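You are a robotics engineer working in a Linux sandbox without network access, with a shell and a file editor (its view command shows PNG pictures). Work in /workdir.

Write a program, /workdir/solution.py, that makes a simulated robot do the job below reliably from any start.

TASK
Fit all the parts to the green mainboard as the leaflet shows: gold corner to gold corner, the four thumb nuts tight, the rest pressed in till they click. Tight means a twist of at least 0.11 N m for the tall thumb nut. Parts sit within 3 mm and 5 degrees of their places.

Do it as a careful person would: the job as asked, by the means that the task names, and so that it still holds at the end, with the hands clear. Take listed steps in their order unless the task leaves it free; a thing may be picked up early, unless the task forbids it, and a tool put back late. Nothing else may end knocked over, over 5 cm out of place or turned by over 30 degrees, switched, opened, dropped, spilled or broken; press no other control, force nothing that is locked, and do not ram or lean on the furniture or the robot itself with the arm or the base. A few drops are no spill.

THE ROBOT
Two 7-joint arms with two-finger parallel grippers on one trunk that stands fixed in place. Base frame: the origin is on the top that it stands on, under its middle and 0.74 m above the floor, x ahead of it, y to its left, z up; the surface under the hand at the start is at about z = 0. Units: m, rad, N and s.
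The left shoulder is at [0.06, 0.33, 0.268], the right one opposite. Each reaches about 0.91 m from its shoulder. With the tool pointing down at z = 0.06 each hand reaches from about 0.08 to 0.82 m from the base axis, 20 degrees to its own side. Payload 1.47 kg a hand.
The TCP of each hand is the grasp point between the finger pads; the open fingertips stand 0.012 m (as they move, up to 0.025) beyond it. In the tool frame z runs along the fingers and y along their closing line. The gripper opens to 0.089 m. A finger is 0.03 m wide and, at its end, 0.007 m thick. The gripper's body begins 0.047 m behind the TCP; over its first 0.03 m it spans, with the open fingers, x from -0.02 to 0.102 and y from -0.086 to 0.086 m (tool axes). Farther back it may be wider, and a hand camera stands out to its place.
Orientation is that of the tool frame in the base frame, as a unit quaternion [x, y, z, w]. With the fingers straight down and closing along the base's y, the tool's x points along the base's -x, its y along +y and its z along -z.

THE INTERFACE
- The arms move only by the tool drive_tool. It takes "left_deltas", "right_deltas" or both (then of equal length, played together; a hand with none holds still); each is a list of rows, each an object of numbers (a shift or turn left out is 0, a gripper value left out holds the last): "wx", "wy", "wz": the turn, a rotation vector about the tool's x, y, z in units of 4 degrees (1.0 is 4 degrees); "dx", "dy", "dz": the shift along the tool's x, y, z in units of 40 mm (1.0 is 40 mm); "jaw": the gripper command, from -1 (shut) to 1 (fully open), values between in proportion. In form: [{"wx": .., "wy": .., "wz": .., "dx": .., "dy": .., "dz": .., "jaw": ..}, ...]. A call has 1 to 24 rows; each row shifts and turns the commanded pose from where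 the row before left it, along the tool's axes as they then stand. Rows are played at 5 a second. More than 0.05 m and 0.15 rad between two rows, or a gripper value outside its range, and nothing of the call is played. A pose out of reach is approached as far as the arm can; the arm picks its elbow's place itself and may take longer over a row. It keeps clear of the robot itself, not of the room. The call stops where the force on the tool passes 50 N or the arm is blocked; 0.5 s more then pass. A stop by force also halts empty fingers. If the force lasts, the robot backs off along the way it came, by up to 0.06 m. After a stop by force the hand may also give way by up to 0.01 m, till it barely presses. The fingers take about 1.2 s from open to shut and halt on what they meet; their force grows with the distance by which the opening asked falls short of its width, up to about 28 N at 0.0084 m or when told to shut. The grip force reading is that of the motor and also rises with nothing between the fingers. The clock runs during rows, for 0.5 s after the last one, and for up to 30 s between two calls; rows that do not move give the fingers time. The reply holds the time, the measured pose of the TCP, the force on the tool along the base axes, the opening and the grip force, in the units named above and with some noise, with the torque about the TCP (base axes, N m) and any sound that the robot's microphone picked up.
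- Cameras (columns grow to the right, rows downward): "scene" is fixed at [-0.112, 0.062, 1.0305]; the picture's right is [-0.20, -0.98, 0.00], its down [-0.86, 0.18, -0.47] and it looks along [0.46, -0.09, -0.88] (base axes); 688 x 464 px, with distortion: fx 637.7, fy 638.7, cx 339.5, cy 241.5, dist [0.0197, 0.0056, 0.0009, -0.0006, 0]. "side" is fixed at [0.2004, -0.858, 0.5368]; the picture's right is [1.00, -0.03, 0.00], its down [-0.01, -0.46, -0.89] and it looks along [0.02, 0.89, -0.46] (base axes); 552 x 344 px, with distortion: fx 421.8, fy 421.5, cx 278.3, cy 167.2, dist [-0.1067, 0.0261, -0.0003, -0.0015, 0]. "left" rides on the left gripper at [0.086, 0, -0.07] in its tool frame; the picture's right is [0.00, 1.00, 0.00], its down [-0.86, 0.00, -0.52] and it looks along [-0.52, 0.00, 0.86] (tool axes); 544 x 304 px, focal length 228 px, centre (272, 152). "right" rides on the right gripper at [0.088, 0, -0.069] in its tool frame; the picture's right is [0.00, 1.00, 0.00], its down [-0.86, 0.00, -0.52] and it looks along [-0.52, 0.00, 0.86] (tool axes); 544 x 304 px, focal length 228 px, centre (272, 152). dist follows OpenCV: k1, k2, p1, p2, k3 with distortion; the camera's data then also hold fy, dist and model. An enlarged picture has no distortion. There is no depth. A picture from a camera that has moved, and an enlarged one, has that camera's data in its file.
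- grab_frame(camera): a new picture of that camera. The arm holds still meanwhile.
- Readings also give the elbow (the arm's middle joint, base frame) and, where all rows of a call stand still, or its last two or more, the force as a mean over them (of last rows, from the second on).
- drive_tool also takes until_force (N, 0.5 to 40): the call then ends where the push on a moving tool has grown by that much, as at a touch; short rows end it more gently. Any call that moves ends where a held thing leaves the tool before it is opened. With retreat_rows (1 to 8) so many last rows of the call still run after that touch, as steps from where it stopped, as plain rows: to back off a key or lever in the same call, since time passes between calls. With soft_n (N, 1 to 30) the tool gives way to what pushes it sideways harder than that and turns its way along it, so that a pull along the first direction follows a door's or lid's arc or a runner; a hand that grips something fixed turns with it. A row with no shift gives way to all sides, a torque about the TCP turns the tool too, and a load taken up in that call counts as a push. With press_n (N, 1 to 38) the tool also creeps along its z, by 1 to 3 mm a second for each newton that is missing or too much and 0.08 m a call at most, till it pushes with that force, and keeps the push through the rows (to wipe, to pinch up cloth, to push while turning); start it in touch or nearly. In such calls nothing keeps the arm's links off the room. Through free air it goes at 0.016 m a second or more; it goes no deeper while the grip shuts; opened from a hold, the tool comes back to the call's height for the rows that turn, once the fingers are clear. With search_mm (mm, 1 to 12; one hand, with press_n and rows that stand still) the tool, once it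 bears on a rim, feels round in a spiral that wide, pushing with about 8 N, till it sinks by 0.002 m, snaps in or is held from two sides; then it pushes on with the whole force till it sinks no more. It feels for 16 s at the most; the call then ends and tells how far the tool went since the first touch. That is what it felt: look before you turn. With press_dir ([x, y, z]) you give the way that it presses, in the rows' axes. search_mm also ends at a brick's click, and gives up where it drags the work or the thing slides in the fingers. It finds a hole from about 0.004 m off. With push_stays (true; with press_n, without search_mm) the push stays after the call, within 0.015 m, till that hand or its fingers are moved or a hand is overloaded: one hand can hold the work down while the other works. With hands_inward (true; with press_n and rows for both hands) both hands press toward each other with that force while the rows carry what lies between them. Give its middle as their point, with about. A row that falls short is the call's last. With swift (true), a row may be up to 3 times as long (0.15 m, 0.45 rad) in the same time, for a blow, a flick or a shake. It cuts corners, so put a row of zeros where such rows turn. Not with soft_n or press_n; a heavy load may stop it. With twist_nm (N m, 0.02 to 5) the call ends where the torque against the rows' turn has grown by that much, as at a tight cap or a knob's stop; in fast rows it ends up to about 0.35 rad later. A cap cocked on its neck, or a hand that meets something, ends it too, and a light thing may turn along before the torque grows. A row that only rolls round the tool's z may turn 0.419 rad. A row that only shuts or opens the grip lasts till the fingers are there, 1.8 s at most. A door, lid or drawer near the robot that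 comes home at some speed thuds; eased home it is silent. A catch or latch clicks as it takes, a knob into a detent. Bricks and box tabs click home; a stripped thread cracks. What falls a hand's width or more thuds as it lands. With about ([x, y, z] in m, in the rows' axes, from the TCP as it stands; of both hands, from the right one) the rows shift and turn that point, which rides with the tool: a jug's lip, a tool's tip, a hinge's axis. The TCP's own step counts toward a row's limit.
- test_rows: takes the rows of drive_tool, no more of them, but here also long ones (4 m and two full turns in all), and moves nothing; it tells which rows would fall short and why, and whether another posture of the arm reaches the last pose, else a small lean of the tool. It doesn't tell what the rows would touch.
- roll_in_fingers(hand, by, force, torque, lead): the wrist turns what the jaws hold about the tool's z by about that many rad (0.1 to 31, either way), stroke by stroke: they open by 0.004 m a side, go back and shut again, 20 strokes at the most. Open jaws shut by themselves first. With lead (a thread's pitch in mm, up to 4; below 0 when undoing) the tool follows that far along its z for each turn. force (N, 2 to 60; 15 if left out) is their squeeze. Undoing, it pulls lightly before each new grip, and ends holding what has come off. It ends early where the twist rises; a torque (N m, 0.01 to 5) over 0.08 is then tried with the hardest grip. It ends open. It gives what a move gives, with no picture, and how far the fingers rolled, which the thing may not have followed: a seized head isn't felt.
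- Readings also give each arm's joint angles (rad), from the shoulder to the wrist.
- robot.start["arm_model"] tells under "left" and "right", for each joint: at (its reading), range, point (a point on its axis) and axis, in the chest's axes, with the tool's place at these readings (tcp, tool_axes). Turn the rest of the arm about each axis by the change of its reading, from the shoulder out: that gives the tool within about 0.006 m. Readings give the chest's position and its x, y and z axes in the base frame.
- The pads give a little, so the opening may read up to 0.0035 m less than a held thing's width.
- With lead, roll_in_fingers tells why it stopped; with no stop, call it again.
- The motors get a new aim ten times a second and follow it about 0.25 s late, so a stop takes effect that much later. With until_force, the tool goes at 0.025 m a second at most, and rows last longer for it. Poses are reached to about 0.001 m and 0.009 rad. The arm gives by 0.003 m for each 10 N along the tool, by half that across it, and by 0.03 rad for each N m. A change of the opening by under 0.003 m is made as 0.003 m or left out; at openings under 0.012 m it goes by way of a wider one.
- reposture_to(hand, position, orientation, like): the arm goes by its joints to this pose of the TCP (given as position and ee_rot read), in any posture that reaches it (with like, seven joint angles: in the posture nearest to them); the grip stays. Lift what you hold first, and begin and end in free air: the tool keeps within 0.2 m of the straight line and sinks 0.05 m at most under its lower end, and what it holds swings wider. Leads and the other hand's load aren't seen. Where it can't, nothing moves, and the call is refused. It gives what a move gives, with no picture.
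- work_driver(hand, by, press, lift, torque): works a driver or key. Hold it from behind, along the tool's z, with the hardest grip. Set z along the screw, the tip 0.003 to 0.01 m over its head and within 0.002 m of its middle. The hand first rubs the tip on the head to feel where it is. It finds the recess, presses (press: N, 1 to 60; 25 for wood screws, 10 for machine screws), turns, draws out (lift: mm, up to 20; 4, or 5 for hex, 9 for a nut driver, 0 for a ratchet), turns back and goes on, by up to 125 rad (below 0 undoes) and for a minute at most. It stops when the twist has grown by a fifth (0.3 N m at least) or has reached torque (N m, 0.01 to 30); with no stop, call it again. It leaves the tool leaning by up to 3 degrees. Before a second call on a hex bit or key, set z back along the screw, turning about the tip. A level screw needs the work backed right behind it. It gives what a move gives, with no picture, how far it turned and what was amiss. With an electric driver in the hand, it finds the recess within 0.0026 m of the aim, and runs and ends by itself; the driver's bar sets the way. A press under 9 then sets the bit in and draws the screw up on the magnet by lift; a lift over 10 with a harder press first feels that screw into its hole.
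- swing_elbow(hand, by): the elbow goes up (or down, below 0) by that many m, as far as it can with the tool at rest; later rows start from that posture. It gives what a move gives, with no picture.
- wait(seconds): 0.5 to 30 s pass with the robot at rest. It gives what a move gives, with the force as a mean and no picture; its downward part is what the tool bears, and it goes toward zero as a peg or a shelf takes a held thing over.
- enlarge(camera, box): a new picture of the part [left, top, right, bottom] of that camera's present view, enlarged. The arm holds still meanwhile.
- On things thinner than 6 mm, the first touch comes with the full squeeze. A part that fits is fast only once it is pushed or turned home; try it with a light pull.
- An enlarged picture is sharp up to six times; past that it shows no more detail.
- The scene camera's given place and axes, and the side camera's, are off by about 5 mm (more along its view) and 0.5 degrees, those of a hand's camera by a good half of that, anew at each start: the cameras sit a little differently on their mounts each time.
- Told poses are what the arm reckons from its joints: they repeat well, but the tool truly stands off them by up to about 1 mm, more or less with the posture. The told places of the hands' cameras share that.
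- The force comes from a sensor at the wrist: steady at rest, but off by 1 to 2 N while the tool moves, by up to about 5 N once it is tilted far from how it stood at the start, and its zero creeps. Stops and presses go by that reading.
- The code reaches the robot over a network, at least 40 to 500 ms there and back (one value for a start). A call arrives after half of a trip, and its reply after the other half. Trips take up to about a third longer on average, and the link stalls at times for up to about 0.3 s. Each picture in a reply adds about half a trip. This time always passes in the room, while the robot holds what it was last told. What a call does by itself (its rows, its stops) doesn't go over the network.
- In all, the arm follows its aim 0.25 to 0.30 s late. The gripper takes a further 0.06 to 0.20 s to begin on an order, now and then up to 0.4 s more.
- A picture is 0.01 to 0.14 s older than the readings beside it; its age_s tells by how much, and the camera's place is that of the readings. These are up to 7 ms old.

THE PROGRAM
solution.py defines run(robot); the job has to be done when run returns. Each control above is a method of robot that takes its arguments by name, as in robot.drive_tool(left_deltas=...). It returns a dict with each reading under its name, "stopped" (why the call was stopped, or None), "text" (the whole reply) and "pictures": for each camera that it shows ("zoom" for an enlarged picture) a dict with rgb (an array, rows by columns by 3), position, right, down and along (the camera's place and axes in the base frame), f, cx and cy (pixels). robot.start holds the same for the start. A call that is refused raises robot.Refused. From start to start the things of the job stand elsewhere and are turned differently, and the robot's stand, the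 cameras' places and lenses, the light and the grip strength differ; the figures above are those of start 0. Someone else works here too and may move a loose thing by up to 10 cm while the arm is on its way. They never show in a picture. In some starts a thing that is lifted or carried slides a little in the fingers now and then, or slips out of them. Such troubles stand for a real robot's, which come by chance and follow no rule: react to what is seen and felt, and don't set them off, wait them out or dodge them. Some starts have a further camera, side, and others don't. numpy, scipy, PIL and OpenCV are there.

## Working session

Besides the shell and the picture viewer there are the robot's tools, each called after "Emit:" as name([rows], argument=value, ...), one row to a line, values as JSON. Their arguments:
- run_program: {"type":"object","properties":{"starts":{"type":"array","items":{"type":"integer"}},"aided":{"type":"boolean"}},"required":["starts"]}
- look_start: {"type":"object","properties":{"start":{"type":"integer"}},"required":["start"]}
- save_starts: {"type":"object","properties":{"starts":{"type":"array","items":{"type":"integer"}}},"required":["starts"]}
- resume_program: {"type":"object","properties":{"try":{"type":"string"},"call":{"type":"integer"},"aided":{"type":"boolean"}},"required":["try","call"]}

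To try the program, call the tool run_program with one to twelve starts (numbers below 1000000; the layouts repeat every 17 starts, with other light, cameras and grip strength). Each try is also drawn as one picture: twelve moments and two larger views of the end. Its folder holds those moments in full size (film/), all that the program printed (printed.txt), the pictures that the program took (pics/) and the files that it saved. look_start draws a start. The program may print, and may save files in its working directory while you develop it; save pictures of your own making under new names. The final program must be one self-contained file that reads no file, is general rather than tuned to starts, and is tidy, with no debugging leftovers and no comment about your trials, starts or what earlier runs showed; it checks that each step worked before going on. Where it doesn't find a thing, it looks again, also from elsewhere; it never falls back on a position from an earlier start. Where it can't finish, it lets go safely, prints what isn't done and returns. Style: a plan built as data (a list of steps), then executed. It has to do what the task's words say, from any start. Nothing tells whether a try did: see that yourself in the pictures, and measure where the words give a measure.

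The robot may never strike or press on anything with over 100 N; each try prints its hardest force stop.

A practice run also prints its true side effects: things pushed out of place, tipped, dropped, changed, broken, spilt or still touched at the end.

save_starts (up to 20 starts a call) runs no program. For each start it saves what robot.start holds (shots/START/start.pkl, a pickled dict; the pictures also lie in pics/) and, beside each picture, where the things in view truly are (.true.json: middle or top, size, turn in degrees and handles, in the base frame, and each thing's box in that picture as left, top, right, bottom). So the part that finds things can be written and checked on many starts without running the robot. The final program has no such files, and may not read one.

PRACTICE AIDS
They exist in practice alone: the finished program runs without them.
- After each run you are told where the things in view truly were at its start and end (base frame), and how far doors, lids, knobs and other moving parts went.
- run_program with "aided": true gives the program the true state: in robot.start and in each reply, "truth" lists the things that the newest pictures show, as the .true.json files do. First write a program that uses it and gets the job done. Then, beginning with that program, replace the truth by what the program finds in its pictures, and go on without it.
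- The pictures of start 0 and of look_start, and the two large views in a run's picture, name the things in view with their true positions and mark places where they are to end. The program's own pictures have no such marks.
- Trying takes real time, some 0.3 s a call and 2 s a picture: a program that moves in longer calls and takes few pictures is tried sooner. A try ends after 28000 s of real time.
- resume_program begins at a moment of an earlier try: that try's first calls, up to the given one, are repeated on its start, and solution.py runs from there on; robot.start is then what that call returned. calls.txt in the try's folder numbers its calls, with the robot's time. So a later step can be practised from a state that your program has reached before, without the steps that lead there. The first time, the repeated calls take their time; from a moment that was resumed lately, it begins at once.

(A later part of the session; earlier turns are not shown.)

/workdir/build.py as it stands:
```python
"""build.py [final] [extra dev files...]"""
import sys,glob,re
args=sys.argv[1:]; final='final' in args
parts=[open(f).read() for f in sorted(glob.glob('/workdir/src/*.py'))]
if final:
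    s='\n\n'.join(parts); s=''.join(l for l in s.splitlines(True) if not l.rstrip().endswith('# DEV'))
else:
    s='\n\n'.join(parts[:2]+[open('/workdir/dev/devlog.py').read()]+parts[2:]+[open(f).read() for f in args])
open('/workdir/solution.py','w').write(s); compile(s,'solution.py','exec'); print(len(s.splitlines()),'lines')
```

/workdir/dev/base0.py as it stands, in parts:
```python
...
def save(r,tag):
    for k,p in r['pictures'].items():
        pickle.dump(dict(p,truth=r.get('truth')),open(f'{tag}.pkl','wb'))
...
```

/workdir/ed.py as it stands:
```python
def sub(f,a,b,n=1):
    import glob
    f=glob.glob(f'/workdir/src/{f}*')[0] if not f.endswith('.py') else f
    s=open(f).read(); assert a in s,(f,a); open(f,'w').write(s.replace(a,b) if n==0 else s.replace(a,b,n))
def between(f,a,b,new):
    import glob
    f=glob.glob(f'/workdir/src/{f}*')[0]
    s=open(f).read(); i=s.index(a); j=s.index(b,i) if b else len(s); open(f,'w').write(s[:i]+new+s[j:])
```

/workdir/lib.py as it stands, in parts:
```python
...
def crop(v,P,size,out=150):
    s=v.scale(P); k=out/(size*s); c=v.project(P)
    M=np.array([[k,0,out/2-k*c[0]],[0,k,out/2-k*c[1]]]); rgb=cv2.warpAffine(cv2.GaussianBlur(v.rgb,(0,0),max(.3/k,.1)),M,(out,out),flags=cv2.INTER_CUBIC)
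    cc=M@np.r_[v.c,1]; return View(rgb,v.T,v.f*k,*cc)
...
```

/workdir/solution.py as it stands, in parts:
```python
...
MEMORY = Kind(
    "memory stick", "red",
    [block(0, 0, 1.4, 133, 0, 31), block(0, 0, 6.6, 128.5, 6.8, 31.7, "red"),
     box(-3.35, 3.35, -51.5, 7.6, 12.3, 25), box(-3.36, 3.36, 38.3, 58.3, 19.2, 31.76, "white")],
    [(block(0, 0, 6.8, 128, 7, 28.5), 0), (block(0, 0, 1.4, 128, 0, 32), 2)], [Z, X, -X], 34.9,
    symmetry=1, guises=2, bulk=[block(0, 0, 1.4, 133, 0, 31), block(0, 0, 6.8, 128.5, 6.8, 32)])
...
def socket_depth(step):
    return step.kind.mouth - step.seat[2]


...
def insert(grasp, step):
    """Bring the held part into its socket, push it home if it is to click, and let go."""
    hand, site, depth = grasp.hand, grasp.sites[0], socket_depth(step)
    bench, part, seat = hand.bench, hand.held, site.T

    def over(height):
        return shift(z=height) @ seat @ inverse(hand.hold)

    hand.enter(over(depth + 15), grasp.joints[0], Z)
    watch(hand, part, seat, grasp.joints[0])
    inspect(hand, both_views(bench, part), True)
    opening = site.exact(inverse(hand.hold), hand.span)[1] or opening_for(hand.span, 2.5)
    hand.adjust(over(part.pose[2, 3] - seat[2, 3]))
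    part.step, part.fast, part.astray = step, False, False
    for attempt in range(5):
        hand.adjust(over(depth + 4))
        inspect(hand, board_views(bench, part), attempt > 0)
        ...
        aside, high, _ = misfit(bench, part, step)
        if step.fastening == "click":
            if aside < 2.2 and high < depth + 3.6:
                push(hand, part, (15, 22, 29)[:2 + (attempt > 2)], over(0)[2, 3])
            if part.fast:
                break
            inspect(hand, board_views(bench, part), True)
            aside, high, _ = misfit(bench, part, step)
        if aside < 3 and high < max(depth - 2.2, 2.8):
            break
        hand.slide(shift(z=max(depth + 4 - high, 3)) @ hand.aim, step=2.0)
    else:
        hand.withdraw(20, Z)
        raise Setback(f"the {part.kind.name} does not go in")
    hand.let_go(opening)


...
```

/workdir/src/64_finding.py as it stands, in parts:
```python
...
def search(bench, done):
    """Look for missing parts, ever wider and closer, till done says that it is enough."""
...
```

View /workdir/v/b.png

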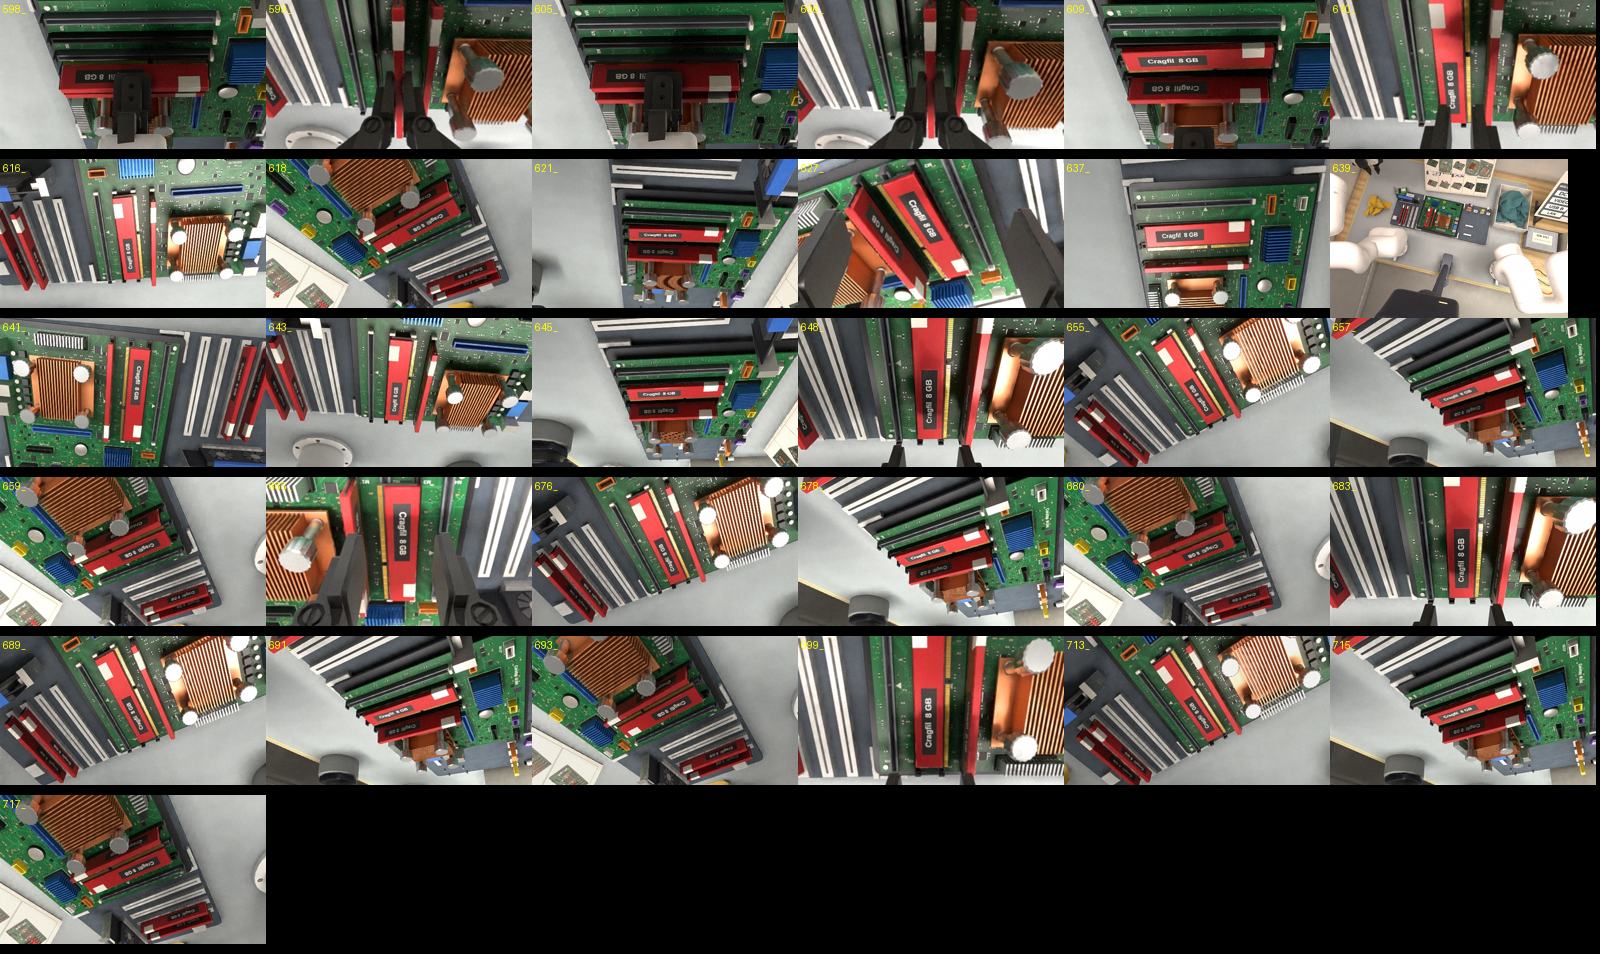

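View /workdir/v/a.png

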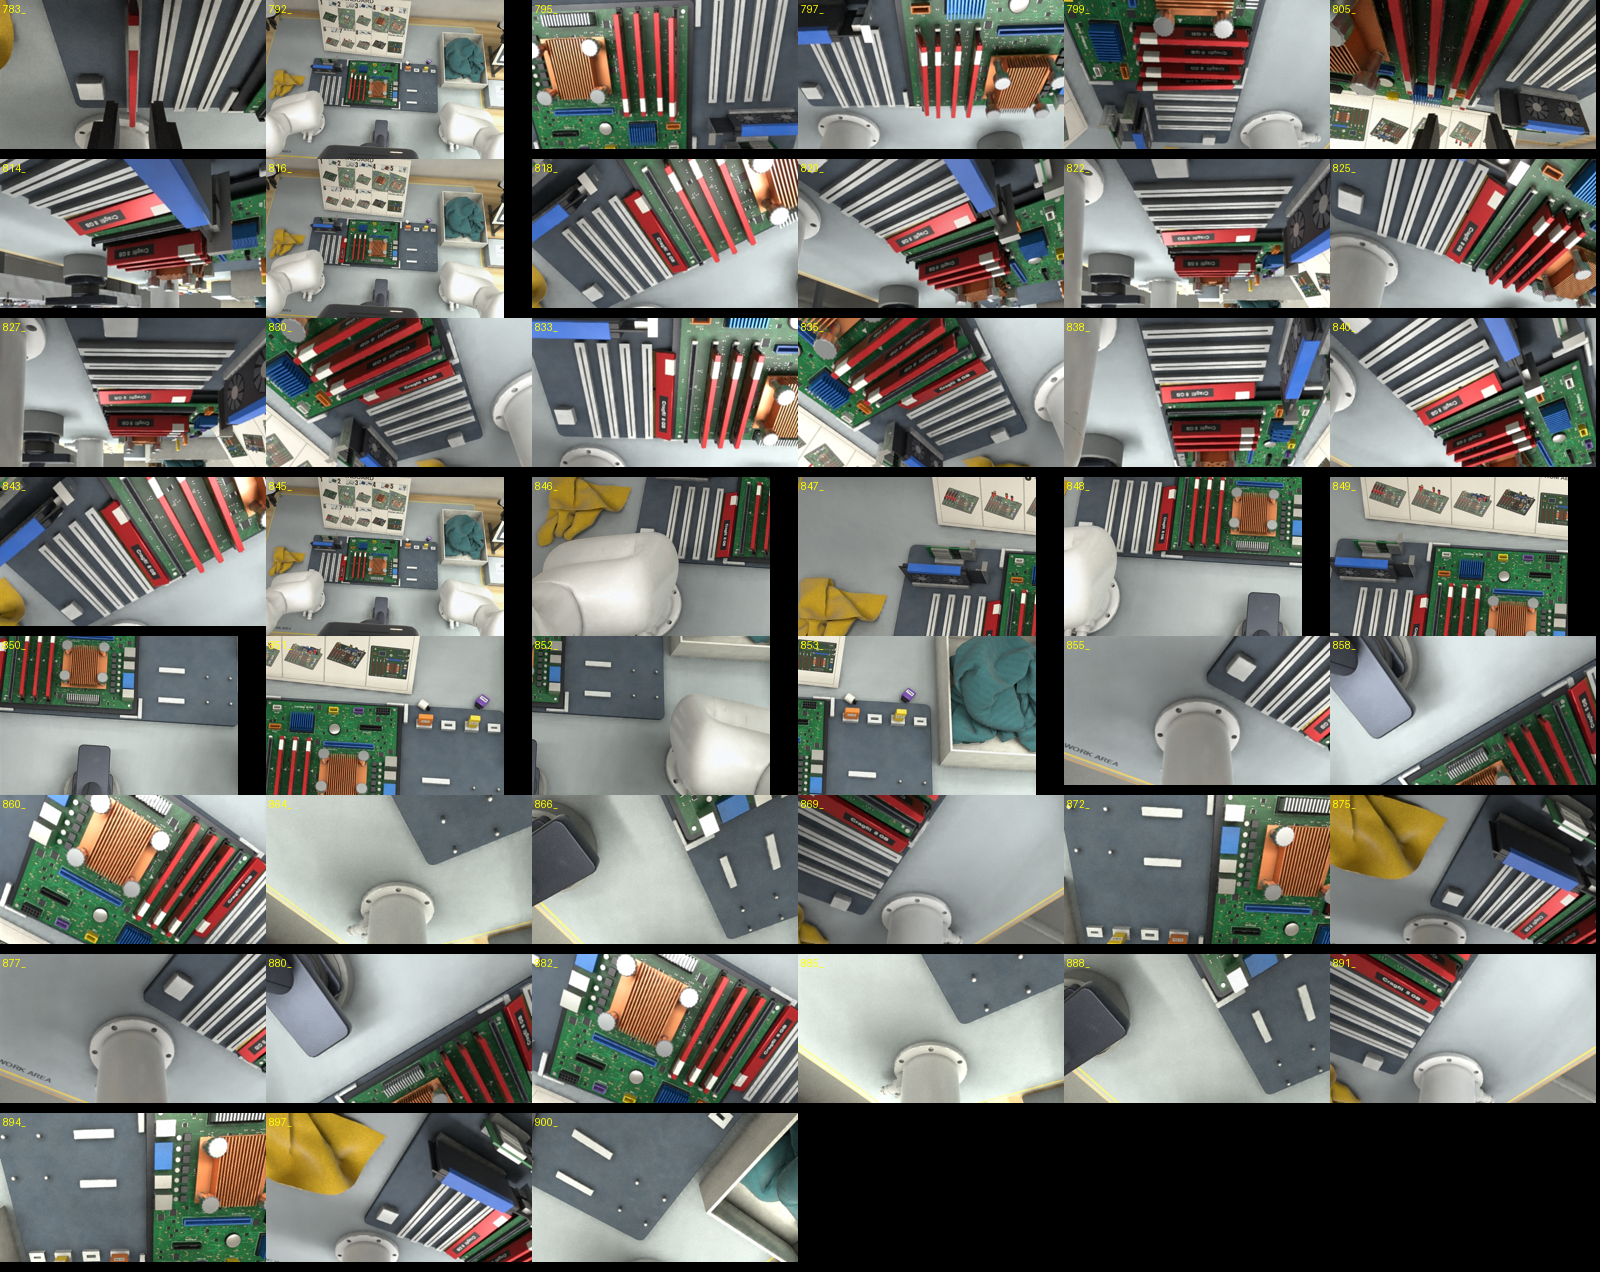

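```bash
cd /workdir; python - <<'E'
import glob,re,collections
n=collections.Counter()
for f in sorted(glob.glob('runs/02[134578]*/log.txt')):
    L=[l for l in open(f).read().split('\n') if re.search(r'===== |DOWN|PUSHED|INSPECT|CHECK|PRESSED|SETBACK',l)]
    step=None
    for i,l in enumerate(L):
        m=re.search(r'===== (\d+)',l)
        if m: step=int(m[1])
        if 'PUSHED True' in l: n[step,'T']+=1
        if 'PUSHED False' in l:
            n[step,'F']+=1
            rel=i+2<len(L) and 'CHECK' in L[i+2]
            if rel or 8<=step<=11:
                g=lambda s: re.sub(r' +',' ',s.split('] ',1)[1])
                insp=re.sub(r' +',' ',re.sub(r'\[array.*moved','',g(L[i+1])))[:48]
                nxt=[g(x)[:60] if 'CHECK' not in x else 'CHECK '+re.sub(r'.*r\[[^]]*\]','',g(x)) for x in L[i+2:i+4] if 'INSPECT' not in x]
                print(f[5:-8],step,'REL' if rel else 'lift',g(L[i-1]).split(']')[0],g(l)[13:],insp,'|',' | '.join(nxt))
print(sorted(n.items()))
E
grep -n "MEMORY" src/40_models.py | tail -3
```

```text
021_start52 9 lift DOWN [ 0.33 32.97 0.64 [ 8.31 32.18 1.59] INSPECT 0.42 0.44 [ 1.53 -0.07 -1.98] [ 1.44 3.5 | DOWN [7.52 4.61 2.87] [-64.5 -37.3 33.8] r[ 0.8 2.7 -0.2] 5.
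021_start52 9 REL DOWN [7.52 4.61 2.87 [7.52 4.61 2.87] INSPECT 0.69 0.68 [0.18 0.37 1.56] [-0.22 -1.24  | CHECK  [ 0.93 -0.11 0.54] False 166 | PRESSED False [ 0.07 0.48 -0.13]
021_start52 10 lift DOWN [0.64 6.08 0.48 [1.06 5.18 0.3 ] INSPECT 0.45 0.57 [ 0.01 -0.72 -0.93] [-7.76 -0. | DOWN [0.48 3.2 0.38] [-80.5 -38.1 32.4] r[ 0.2 -0.3 -0.1] 5.
021_start53 11 REL DOWN [0.42 0.81 0.13 [0.35 0.51 0.76] INSPECT 0.48 0.63 [0.46 0.86 0.32] [ 9.08 -0.15  | CHECK  [7.2 9.28 3.18] False 158 | SETBACK the memory stick does not sit in its place 158
021_start53 12 REL DOWN [0.4 4.15 0.14 [2.57 2. 0.46] INSPECT 0.47 0.51 [-0.16 -0.32 0.28] [ 0.03 0.27 | CHECK  [1.52 0.19 3.14] False 294 | PRESSED True [-1.02 0.77 0.51]
021_start54 1 REL DOWN [0.96 2.52 0.2  [ 0.36 -0.82 0.77] INSPECT 0.76 0.74 [ 1.06 0.44 -1.06] [0.38 0.45  | CHECK  [1.54 1.15 1.06] False 48 | PRESSED True [-0.26 -0.07 1.01]
021_start54 8 REL DOWN [0.76 3.22 0.3  [1.17 2.83 0.59] INSPECT 0.66 0.66 [-0.02 0.16 0.16] [-0.16 -0.56 | CHECK  [ 3.02 -3.66 5.13] False 169 | SETBACK the memory stick does not sit in its place 169
021_start54 8 lift DOWN [0.87 9.18 0.14 [0.72 8.46 0.35] INSPECT 0.51 0.58 [ 0.14 -0.59 0.24] [-5.36 -0.6 | DOWN [1.11 9.38 0.22] [-32.6 -39. 38.6] r[ 0.2 -0.1 -0.1] 5.
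021_start54 8 lift DOWN [1.11 9.38 0.22 [1.62 8.98 0.34] INSPECT 0.52 0.55 [ 0.43 0.84 -0.42] [-3.32 -0.3 | DOWN [0.75 3.11 0.78] [-33.8 -38. 32.3] r[ 0.3 0.4 -0.6] 5.6
021_start54 8 lift DOWN [0.75 3.11 0.78 [ 0.53 -0.77 1.13] INSPECT 0.44 0.53 [ 0.19 0.93 -4.51] [ 1.72 -0.7 | DOWN [0.66 2.84 0.7 ] [-32.4 -37.7 32. ] r[-0.2 0.5 -0.4] 5.
021_start54 8 REL DOWN [0.66 2.84 0.7  [1.03 1.93 0.77] INSPECT 0.58 0.58 [-0.62 -0.76 -0.27] [0.16 0.13 | CHECK  [ 7.96 3.07 23.11] False 194 | SETBACK the memory stick does not sit in its place 194
021_start54 9 lift DOWN [ 1.22 12.7 1.23 [22.15 6.62 5.06] INSPECT 0.45 0.59 [-0.29 0.11 -0.69] [-12.83 -0. | DOWN [2.93 7.24 3.84] [-59.7 -37. 36.4] r[-0.5 3.7 -0.8] 5.6
021_start54 9 lift DOWN [2.93 7.24 3.84 [2.93 7.24 3.84] INSPECT 0.47 0.65 [-0.42 1. 0.26] [10.98 -0.64 - | SETBACK the part has turned in the fingers 214
021_start54 9 lift DOWN [ 2.68 13.76 1.6  [ 2.68 13.76 1.6 ] INSPECT 0.63 0.65 [0.08 0.06 0.18] [-0.48 0.12 - | DOWN [ 1.88 11.86 3.4 ] [-58.8 -37.4 41.1] r[-0.8 3.3 -0.2] 
021_start54 9 lift DOWN [2.59 6.81 1.66 [2.59 6.81 1.66] INSPECT 0.46 0.49 [ 0.62 0.27 -0.87] [ 9.73 -0.5 | DOWN [1.61 8.86 2.17] [-55.5 -38.5 38.1] r[-0.1 2.1 -0.5] 5.
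021_start54 16 REL DOWN [0.33 6.62 0.12 [0.72 4.08 0.44] INSPECT 0.58 0.56 [ 0.06 -0.24 -0.53] [ 0.49 1.3 | CHECK  [1.21 4.73 1.76] False 669 | PRESSED False [0.17 0.25 2.29]
021_start56 2 REL DOWN [0.38 0.62 0.37 [ 1.01 -0.88 0.27] INSPECT 0.40 0.40 [-0.2 0.34 -1.9 ] [-1.39 -1.39 | CHECK  [ 0.71 -0.28 0.64] False 80 | PRESSED False [ 0.27 -0.07 0.44]
021_start61 2 REL DOWN [1.02 1.81 0.35 [ 1.08 -1.88 0.56] INSPECT 0.61 0.69 [ 0.77 -3.14 -2.46] [ 1.22 -2. | CHECK  [1.05 0.9 0.89] False 55 | PRESSED True [-0.3 -0.16 0.91]
021_start61 14 REL DOWN [0.59 7.66 0.34 [ 1.55 -6.81 1.23] INSPECT 0.23 0.48 [-17.43 0.23 -0.09] [ 2.53 -7. | CHECK  [0.08 8.08 6.83] False 201 | SETBACK the beeper does not sit in its place 201
021_start62 2 REL DOWN [0.95 1.41 0.32 [0.85 1.21 0.22] INSPECT 0.55 0.68 [0.01 0.06 0.36] [-0.43 -0.09  | CHECK  [0.36 1.08 0.79] False 55 | PRESSED True [0.61 0.03 1.02]
021_start62 10 REL DOWN [0.36 5.53 0.37 [0.11 1.13 0.57] INSPECT 0.74 0.74 [ 0.19 -0.41 -0.41] [0.51 0.45 | CHECK  [0.41 1.31 1.25] False 173 | PRESSED True [-0.84 -0.3 1.05]
021_start63 1 REL DOWN [0.19 4.84 0.4  [1.43 0.44 0.4 ] INSPECT 0.63 0.69 [ 2.47 -0.15 -0.08] [ 0.23 1.6 | CHECK  [2.53 0.79 5.46] False 46 | PRESSED False [ 0.03 0.16 -0.53]
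023_start72 10 lift DOWN [0.82 3.18 0.24 [0.78 2.79 0.42] INSPECT 0.66 0.63 [ 0.34 -0.85 -1.32] [ 4.52 0.1 | DOWN [1.52 4.71 0.44] [-82.5 -38.4 33.9] r[ 0. 0.3 -0.3] 5.6
023_start77 9 lift DOWN [0.25 5.94 0.31 [0.43 5.74 0.32] INSPECT 0.64 0.64 [ 0.17 0.08 -0.76] [1.12 0.38  | DOWN [0.77 6.6 0.49] [-57.8 -38.1 35.8] r[ 0.4 0.1 -0.2] 5.6
023_start77 9 lift DOWN [0.77 6.6 0.49 [1.37 6.39 0.5 ] INSPECT 0.64 0.64 [ 0.11 0.45 -0.09] [0.42 0.47  | DOWN [0.34 6.37 0.38] [-56.9 -37.7 35.6] r[0.4 0. 0. ] 5.699
023_start77 9 lift DOWN [0.34 6.37 0.38 [0.62 6.16 0.4 ] INSPECT 0.69 0.66 [-0.63 0.71 0.27] [-3.79 -0.03 | DOWN [1.22 5.14 0.28] [-58.1 -37.4 34.3] r[ 0. -0.3 0. ] 5.6
023_start81 2 REL DOWN [0.64 1.48 0.38 [0.61 1.38 0.31] INSPECT 0.67 0.68 [-0.03 -0.11 0.23] [ 0.29 -0.1 | CHECK  [0.43 1.28 0.48] False 54 | PRESSED True [-0.33 0.61 1.73]
023_start81 11 lift DOWN [0.87 4.99 0.56 [0.52 4.19 0.37] INSPECT 0.67 0.68 [ 0.44 -0.65 -1.43] [-0.4 -0.6 | DOWN [1.44 5.05 0.16] [-106.4 -38. 34.3] r[ 0.1 -0.1 -0.1] 5
023_start81 11 lift DOWN [1.44 5.05 0.16 [1.1 4.96 0.23] INSPECT 0.68 0.67 [ 0.4 -0.61 -0.76] [-0.8 0.16  | DOWN [1.15 4.12 0.22] [-103.9 -38.1 33.3] r[0.1 0.2 0. ] 5.6
023_start81 11 lift DOWN [1.15 4.12 0.22 [1.19 3.03 0.6 ] INSPECT 0.63 0.68 [ 0.23 -0.83 -0.62] [ 3.88 -0. | DOWN [1.71 1.45 0.34] [-106.7 -38.2 30.7] r[-0. 0.3 -0.2] 5.
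024_start85 2 REL DOWN [0.56 1.39 0.16 [0.45 1.29 0.08] INSPECT 0.69 0.68 [ 0.09 -0.34 0.19] [ 0.38 -0.1 | CHECK  [0.21 1.21 0.6 ] False 84 | PRESSED True [-0.11 0.6 1.73]
024_start88 2 REL DOWN [0.49 1.57 0.26 [0.53 1.58 0.55] INSPECT 0.66 0.66 [-0.11 0.29 0.18] [-0.47 -0.13 | CHECK  [0.67 1.24 0.57] False 88 | PRESSED True [-0.09 0.01 1.58]
024_start91 8 lift DOWN [1.16 4.49 0.56 [0.6 4.39 0.68] INSPECT 0.64 0.64 [-0.13 0.12 -0.66] [ 0.51 -0.7 | DOWN [0.21 1.59 0.13] [-33.2 -38.1 30.8] r[-0. -0.1 0.1] 5.6
024_start93 9 lift DOWN [0.87 6.31 0.21 [0.15 6.11 0.21] INSPECT 0.53 0.60 [ 0.16 0.16 -0.11] [-5.01 -0.1 | DOWN [0.38 1.66 0.14] [-56.9 -38.4 30.9] r[ 0.1 0. -0.1] 5.6
024_start95 8 lift DOWN [1.55 4.63 0.33 [1.46 4.83 0.19] INSPECT 0.55 0.55 [ 0.32 -0.07 0.3 ] [-0.05 0.01 | DOWN [0.41 1.85 0.12] [-33.2 -37.7 31.1] r[-0. -0.1 0.1] 5.6
024_start96 2 REL DOWN [0.45 1.09 0.23 [0.44 1.09 0.5 ] INSPECT 0.67 0.68 [ 0.11 0.34 -0.11] [-0.4 0.05  | CHECK  [0.2 1.35 0.3 ] False 131 | PRESSED True [-0.28 0.29 1.67]
024_start97 9 lift DOWN [0.48 4.18 0.39 [0.65 3.08 0.15] INSPECT 0.64 0.65 [-0.21 0.53 -0.99] [ 0.81 -0.1 | DOWN [0.76 2.46 0.24] [-57.7 -37.8 31.7] r[ 0.2 -0.1 -0.1] 5
024_start98 2 REL DOWN [0.28 2.61 0.4  [0.22 2.52 0.65] INSPECT 0.60 0.61 [ 0.02 -0.81 -0. ] [0.23 0.13  | CHECK  [0.77 0.88 0.82] False 95 | PRESSED True [-0.08 0.83 1.5 ]
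025_start103 2 REL DOWN [1.12 1.06 0.49 [1.04 1.06 0.15] INSPECT 0.72 0.71 [ 0.17 0.02 -0.03] [0. 0.05 0. | CHECK  [0.52 0.95 0.65] False 65 | PRESSED True [-0.03 0.13 0.9 ]
025_start105 10 lift DOWN [0.58 6.93 0.18 [ 2.2 -1.37 0.49] INSPECT 0.38 0.53 [-0.4 0.18 0.66] [-11.99 0.1 1 | SETBACK the part has turned in the fingers 181
025_start105 10 REL DOWN [0.33 2.07 0.23 [0.44 1.19 0.58] INSPECT 0.66 0.65 [-0.25 0.71 0.12] [ 2.21 -1.35 | CHECK  [1.29 1.49 2.25] False 189 | PRESSED True [-0.11 0.17 1.68]
025_start105 11 lift DOWN [0.4 7.04 0.26 [0.5 6.42 0.52] INSPECT 0.58 0.58 [-0.33 -0.11 -0.19] [ 1.43 -1. | DOWN [0.23 1.41 0.06] [-104.8 -38. 30.6] r[0. 0. 0.1] 5.6999
025_start107 9 lift DOWN [1.25 5.18 0.32 [1.2 5.28 0.35] INSPECT 0.62 0.63 [0.07 0.79 0.48] [-1.93 -0.26  | DOWN [0.11 1.88 0.38] [-57. -38.1 31.1] r[ 0. -0.4 0. ] 5.69
025_start107 10 lift DOWN [0.19 4.18 0.28 [0.28 3.98 0.04] INSPECT 0.52 0.55 [-1.15 -0. 0.1 ] [-1. -0.46 0. | DOWN [0.3 4.51 0.14] [-80.8 -37.8 33.7] r[ 0.1 -0. 0.1] 5.69
025_start107 10 lift DOWN [0.3 4.51 0.14 [0.26 4.51 0.14] INSPECT 0.57 0.54 [-0.59 0.05 -0.14] [-2.03 -0.3 | DOWN [0.89 1.35 0.26] [-80.2 -37.7 30.5] r[-0.2 0.1 -0.1] 5.
[((1, 'F'), 3), ((1, 'T'), 39), ((2, 'F'), 10), ((2, 'T'), 30), ((8, 'F'), 7), ((8, 'T'), 39), ((9, 'F'), 12), ((9, 'T'), 39), ((10, 'F'), 7), ((10, 'T'), 27), ((11, 'F'), 5), ((11, 'T'), 28), ((12, 'F'), 33), ((12, 'T'), 45), ((13, 'F'), 1), ((13, 'T'), 40), ((14, 'F'), 18), ((14, 'T'), 39), ((15, 'F'), 1), ((15, 'T'), 39), ((16, 'F'), 5), ((16, 'T'), 44), ((17, 'T'), 44)]
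181:MEMORY = Kind(
217:KINDS = [COPPER_SINK, GRAPHICS, MEMORY, NETWORK, BLUE_SINK, KEY, BOOT, SECURITY, NARROW_SINK, PROCESSOR,
239:    *[Step(6, MEMORY, (*at, 29.2), "click") for at in MEMORY_SLOTS],
```

```bash
cd /workdir; python - <<'E'
from PIL import Image
W=Image.new('RGB',(1500,900))
for i,n in enumerate((598,605,569,599,606,570)):
    im=Image.open(f'runs/029_start120/pics/{n}_zoom.png').convert('RGB'); w,h=im.size
    im=im.point(lambda v:int(255*(v/255)**0.6)).crop((w*0.18,0,w*0.82,h)).resize((500,450),Image.LANCZOS); W.paste(im,(i%3*500,i//3*450))
W.save('v/a.png')
E
```

```text
(no output)
```

View /workdir/v/a.png

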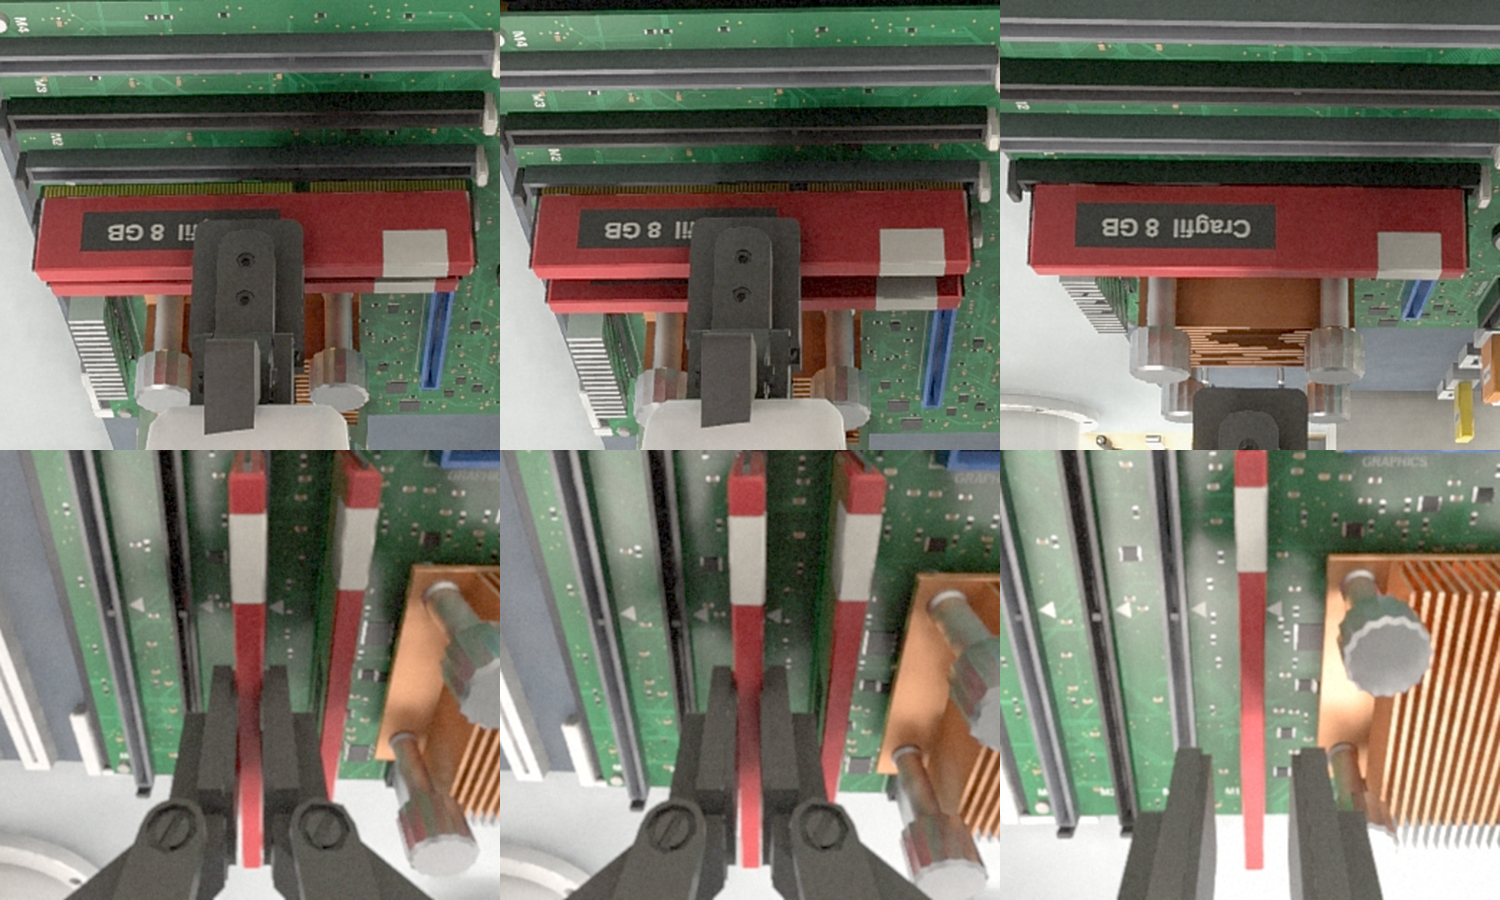

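```bash
cd /workdir; cat > /tmp/e2.py <<'E'
import sys; sys.path.insert(0,'/workdir')
from ed import *
sub('85','''    """Bring the held part into its socket, push it home if it is to click, and let go."""
    hand, site, depth = grasp.hand, grasp.sites[0], socket_depth(step)
    bench, part, seat = hand.bench, hand.held, site.T
''','''    """Bring the held part into its socket, push it home if it is to click, and let go.

    Without a click it is let go only if it is far enough in to stand; a memory stick topples easily.
    """
    hand, site, depth = grasp.hand, grasp.sites[0], socket_depth(step)
    bench, part, seat = hand.bench, hand.held, site.T
    safe_height = 2.0 if step.kind is MEMORY else max(depth - 2.2, 2.8)
''')
sub('85','if aside < 3 and high < max(depth - 2.2, 2.8):','if aside < 3 and high < safe_height:')
E
python /tmp/e2.py; python build.py final; python t_unused.py | head -2; awk 'length>110' solution.py; diff final_029.py solution.py; cp solution.py final_030.py
```

```text
2933 lines
unused ['_', '__init__', 'run']
undefined []
2708c2708,2711
<     """Bring the held part into its socket, push it home if it is to click, and let go."""
---
>     """Bring the held part into its socket, push it home if it is to click, and let go.
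> 
>     Without a click it is let go only if it is far enough in to stand; a memory stick topples easily.
>     """
2710a2714
>     safe_height = 2.0 if step.kind is MEMORY else max(depth - 2.2, 2.8)
2736c2740
<         if aside < 3 and high < max(depth - 2.2, 2.8):
---
>         if aside < 3 and high < safe_height:
```

Emit:
run_program(starts=[130,131])

```text
start 130: the program ran to its end; ended at 3382 s after 1502 calls; force stops 0; side effects: none; picture: runs/030_start130/film.png
truly, at the start (base frame, m): copper heat sink middle [0.265, -0.088, 0.027], turned -90.0 degrees; new processor middle [0.24, 0.399, 0.024], turned -90.0 degrees; tall thumb nut middle [0.298, -0.229, 0.01], turned -86.0 degrees; tall thumb nut middle [0.298, -0.156, 0.02], turned 155.0 degrees; tall thumb nut middle [0.134, -0.195, 0.009], turned 116.0 degrees; tall thumb nut middle [0.14, -0.013, 0.009], turned -104.0 degrees; red memory stick middle [0.272, 0.272, 0.028], turned -90.0 degrees; red memory stick middle [0.272, 0.3, 0.028], turned -90.0 degrees; red memory stick middle [0.272, 0.328, 0.028], turned -90.0 degrees; red memory stick middle [0.272, 0.356, 0.028], turned -90.0 degrees; graphics card middle [0.453, 0.413, 0.021], turned 133.0 degrees; network card middle [0.448, 0.294, 0.02], turned 76.0 degrees; narrow heat sink middle [0.367, -0.078, 0.016], turned 60.0 degrees; blue heat sink middle [0.441, -0.15, 0.02], turned 99.0 degrees; boot module middle [0.405, -0.064, 0.031], turned -90.0 degrees; security module middle [0.361, -0.144, 0.015], turned -136.0 degrees
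truly, at the end (base frame, m): copper heat sink middle [0.28, 0.079, 0.051], turned -91.0 degrees; new processor middle [0.279, 0.079, 0.034], turned -90.0 degrees; tall thumb nut middle [0.25, 0.045, 0.064], turned 146.0 degrees; tall thumb nut middle [0.308, 0.045, 0.064], turned -84.0 degrees; tall thumb nut middle [0.308, 0.113, 0.064], turned 140.0 degrees; tall thumb nut middle [0.25, 0.113, 0.064], turned 39.0 degrees; red memory stick middle [0.282, 0.143, 0.045], turned -90.0 degrees; red memory stick middle [0.282, 0.191, 0.045], turned -90.0 degrees; red memory stick middle [0.282, 0.215, 0.045], turned -90.0 degrees; red memory stick middle [0.282, 0.167, 0.045], turned -90.0 degrees; graphics card middle [0.35, 0.06, 0.064], turned -90.0 degrees; network card middle [0.455, 0.294, 0.018], turned 79.0 degrees; narrow heat sink middle [0.22, 0.079, 0.04], turned -90.0 degrees; blue heat sink middle [0.386, 0.16, 0.039], turned 90.0 degrees; boot module middle [0.375, 0.209, 0.049], turned -89.0 degrees; security module middle [0.416, 0.058, 0.045], turned 92.0 degrees
setback: the thumb nut does not go in
setback: the thumb nut does not go in
setback: the thumb nut does not sit in its place
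setback: the thumb nut had to be moved to a place with more room
setback: the part has turned in the fingers
setback: the part has turned in the fingers
setback: the fingers cannot get at the network card
setback: the fingers cannot get at the network card
setback: the fingers cannot get at the network card
setback: the fingers cannot get at the network card
setback: the fingers cannot get at the network card
setback: the fingers cannot get at the network card
setback: the fingers cannot get at the network card
setback: the network card is not where it was seen
setback: the network card is not to be found
setback: the fingers cannot get at the network card
setback: the fingers cannot get at the network card
setback: the fingers cannot get at the network card
setback: the fingers cannot get at the network card
setback: the fingers cannot get at the network card
setback: the fingers cannot get at the network card
setback: the fingers cannot get at the network card
setback: the network card is not where it was seen
setback: the network card is not to be found
setback: the fingers cannot get at the network card
setback: the fingers cannot get at the network card
not done: network card

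start 131: the program ran to its end; ended at 4357 s after 2000 calls; force stops 0; side effects: none; picture: runs/030_start131/film.png
truly, at the start (base frame, m): copper heat sink middle [0.215, -0.138, 0.027], turned -90.0 degrees; new processor middle [0.19, 0.349, 0.024], turned -90.0 degrees; tall thumb nut middle [0.239, -0.241, 0.02], turned -132.0 degrees; tall thumb nut middle [0.089, -0.052, 0.009], turned -118.0 degrees; tall thumb nut middle [0.218, -0.276, 0.013], turned -128.0 degrees; tall thumb nut middle [0.117, -0.172, 0.009], turned -29.0 degrees; red memory stick middle [0.222, 0.222, 0.028], turned -90.0 degrees; red memory stick middle [0.222, 0.25, 0.028], turned -90.0 degrees; red memory stick middle [0.222, 0.278, 0.028], turned -90.0 degrees; red memory stick middle [0.222, 0.306, 0.028], turned -90.0 degrees; graphics card middle [0.323, 0.29, 0.047], turned -90.0 degrees; network card middle [0.389, 0.34, 0.02], turned -41.0 degrees; narrow heat sink middle [0.295, -0.134, 0.021], turned -90.0 degrees; blue heat sink middle [0.393, -0.189, 0.02], turned 70.0 degrees; boot module middle [0.355, -0.114, 0.031], turned -90.0 degrees; security module middle [0.312, -0.193, 0.015], turned -62.0 degrees
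truly, at the end (base frame, m): copper heat sink middle [0.229, 0.028, 0.051], turned -90.0 degrees; tall thumb nut middle [0.201, 0.063, 0.064], turned 1.0 degrees; tall thumb nut middle [0.259, 0.063, 0.064], turned -173.0 degrees; tall thumb nut middle [0.2, -0.005, 0.064], turned -142.0 degrees; tall thumb nut middle [0.258, -0.005, 0.064], turned -48.0 degrees; red memory stick middle [0.232, 0.093, 0.045], turned -90.0 degrees; red memory stick middle [0.232, 0.117, 0.045], turned -90.0 degrees; red memory stick middle [0.232, 0.141, 0.045], turned -90.0 degrees; red memory stick middle [0.232, 0.165, 0.045], turned -90.0 degrees; graphics card middle [0.323, 0.29, 0.047], turned -90.0 degrees; network card middle [0.389, 0.34, 0.02], turned -41.0 degrees; narrow heat sink middle [0.17, 0.029, 0.04], turned -90.0 degrees; blue heat sink middle [0.336, 0.11, 0.039], turned 90.0 degrees; boot module middle [0.339, 0.197, 0.02], turned -86.0 degrees; security module middle [0.366, 0.009, 0.045], turned 89.0 degrees; licence key middle [0.364, 0.053, 0.052], turned -90.0 degrees
setback: the narrow heat sink slipped out of the fingers
setback: the thumb nut has been put down, to be taken anew
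setback: the security module slipped out of the fingers
setback: the part has turned in the fingers
setback: the boot module slipped out of the fingers
setback: the boot module does not sit in its place
setback: the boot module is not where it was seen
setback: the boot module is not where it was seen
setback: the boot module is not where it was seen
setback: the boot module is not to be found
setback: the boot module is not where it was seen
setback: the boot module is not where it was seen
setback: the boot module is not where it was seen
setback: the boot module is not where it was seen
setback: the boot module is not to be found
setback: the boot module is not where it was seen
setback: the boot module is not where it was seen
setback: the boot module is not where it was seen
setback: the boot module is not where it was seen
setback: the boot module is not where it was seen
setback: the boot module is not to be found
setback: the boot module is not where it was seen
setback: the boot module is not where it was seen
setback: the boot module is not to be found
not done: boot module, graphics card, network card
```

```bash
cd /workdir; cmp solution.py final_030.py && cmp solution.py runs/030_start131/solution.py && echo same; python - <<'E'
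from PIL import Image
W=Image.new('RGB',(1280,800))
for i,s in enumerate((130,131)):
    im=Image.open(f'runs/030_start{s}/film.png').convert('RGB'); W.paste(im.crop((0,im.height-400,1280,im.height)),(0,400*i))
W.save('v/a.png')
E
```

```text
same
```

View /workdir/v/a.png

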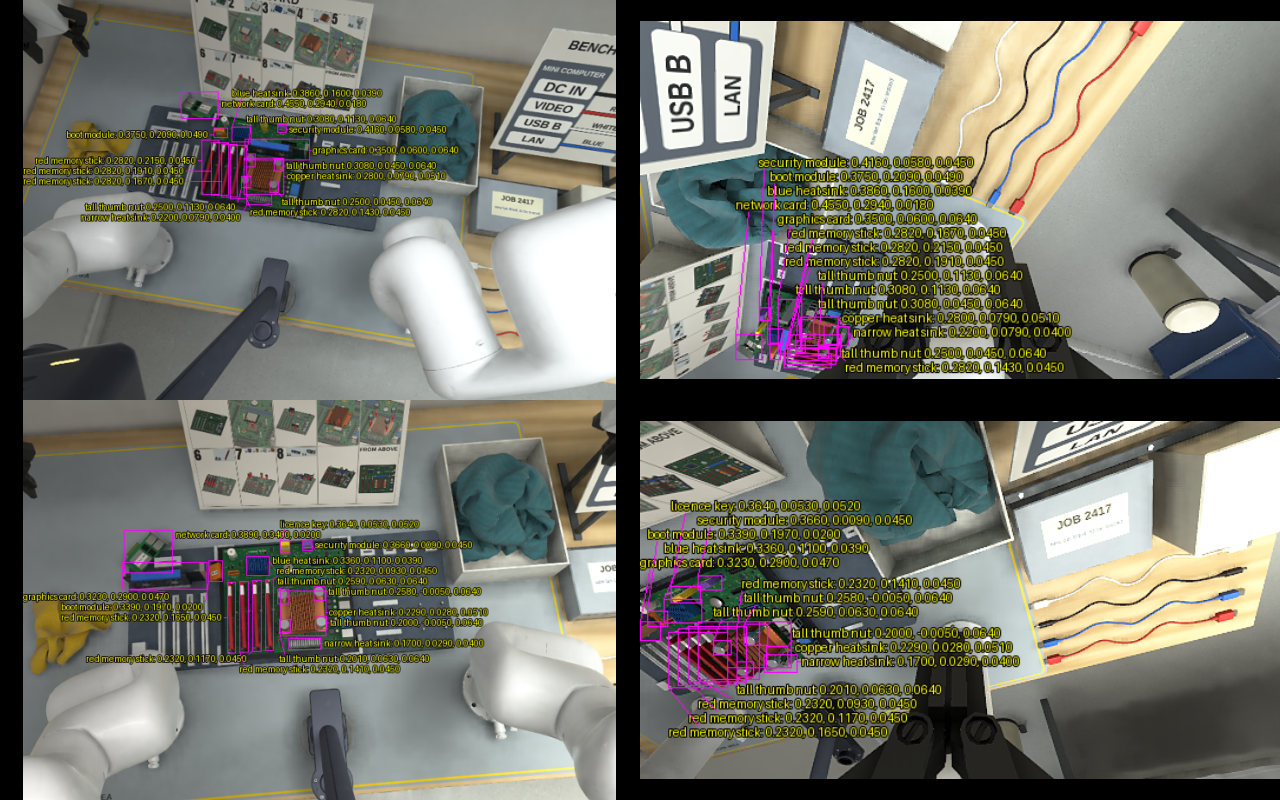

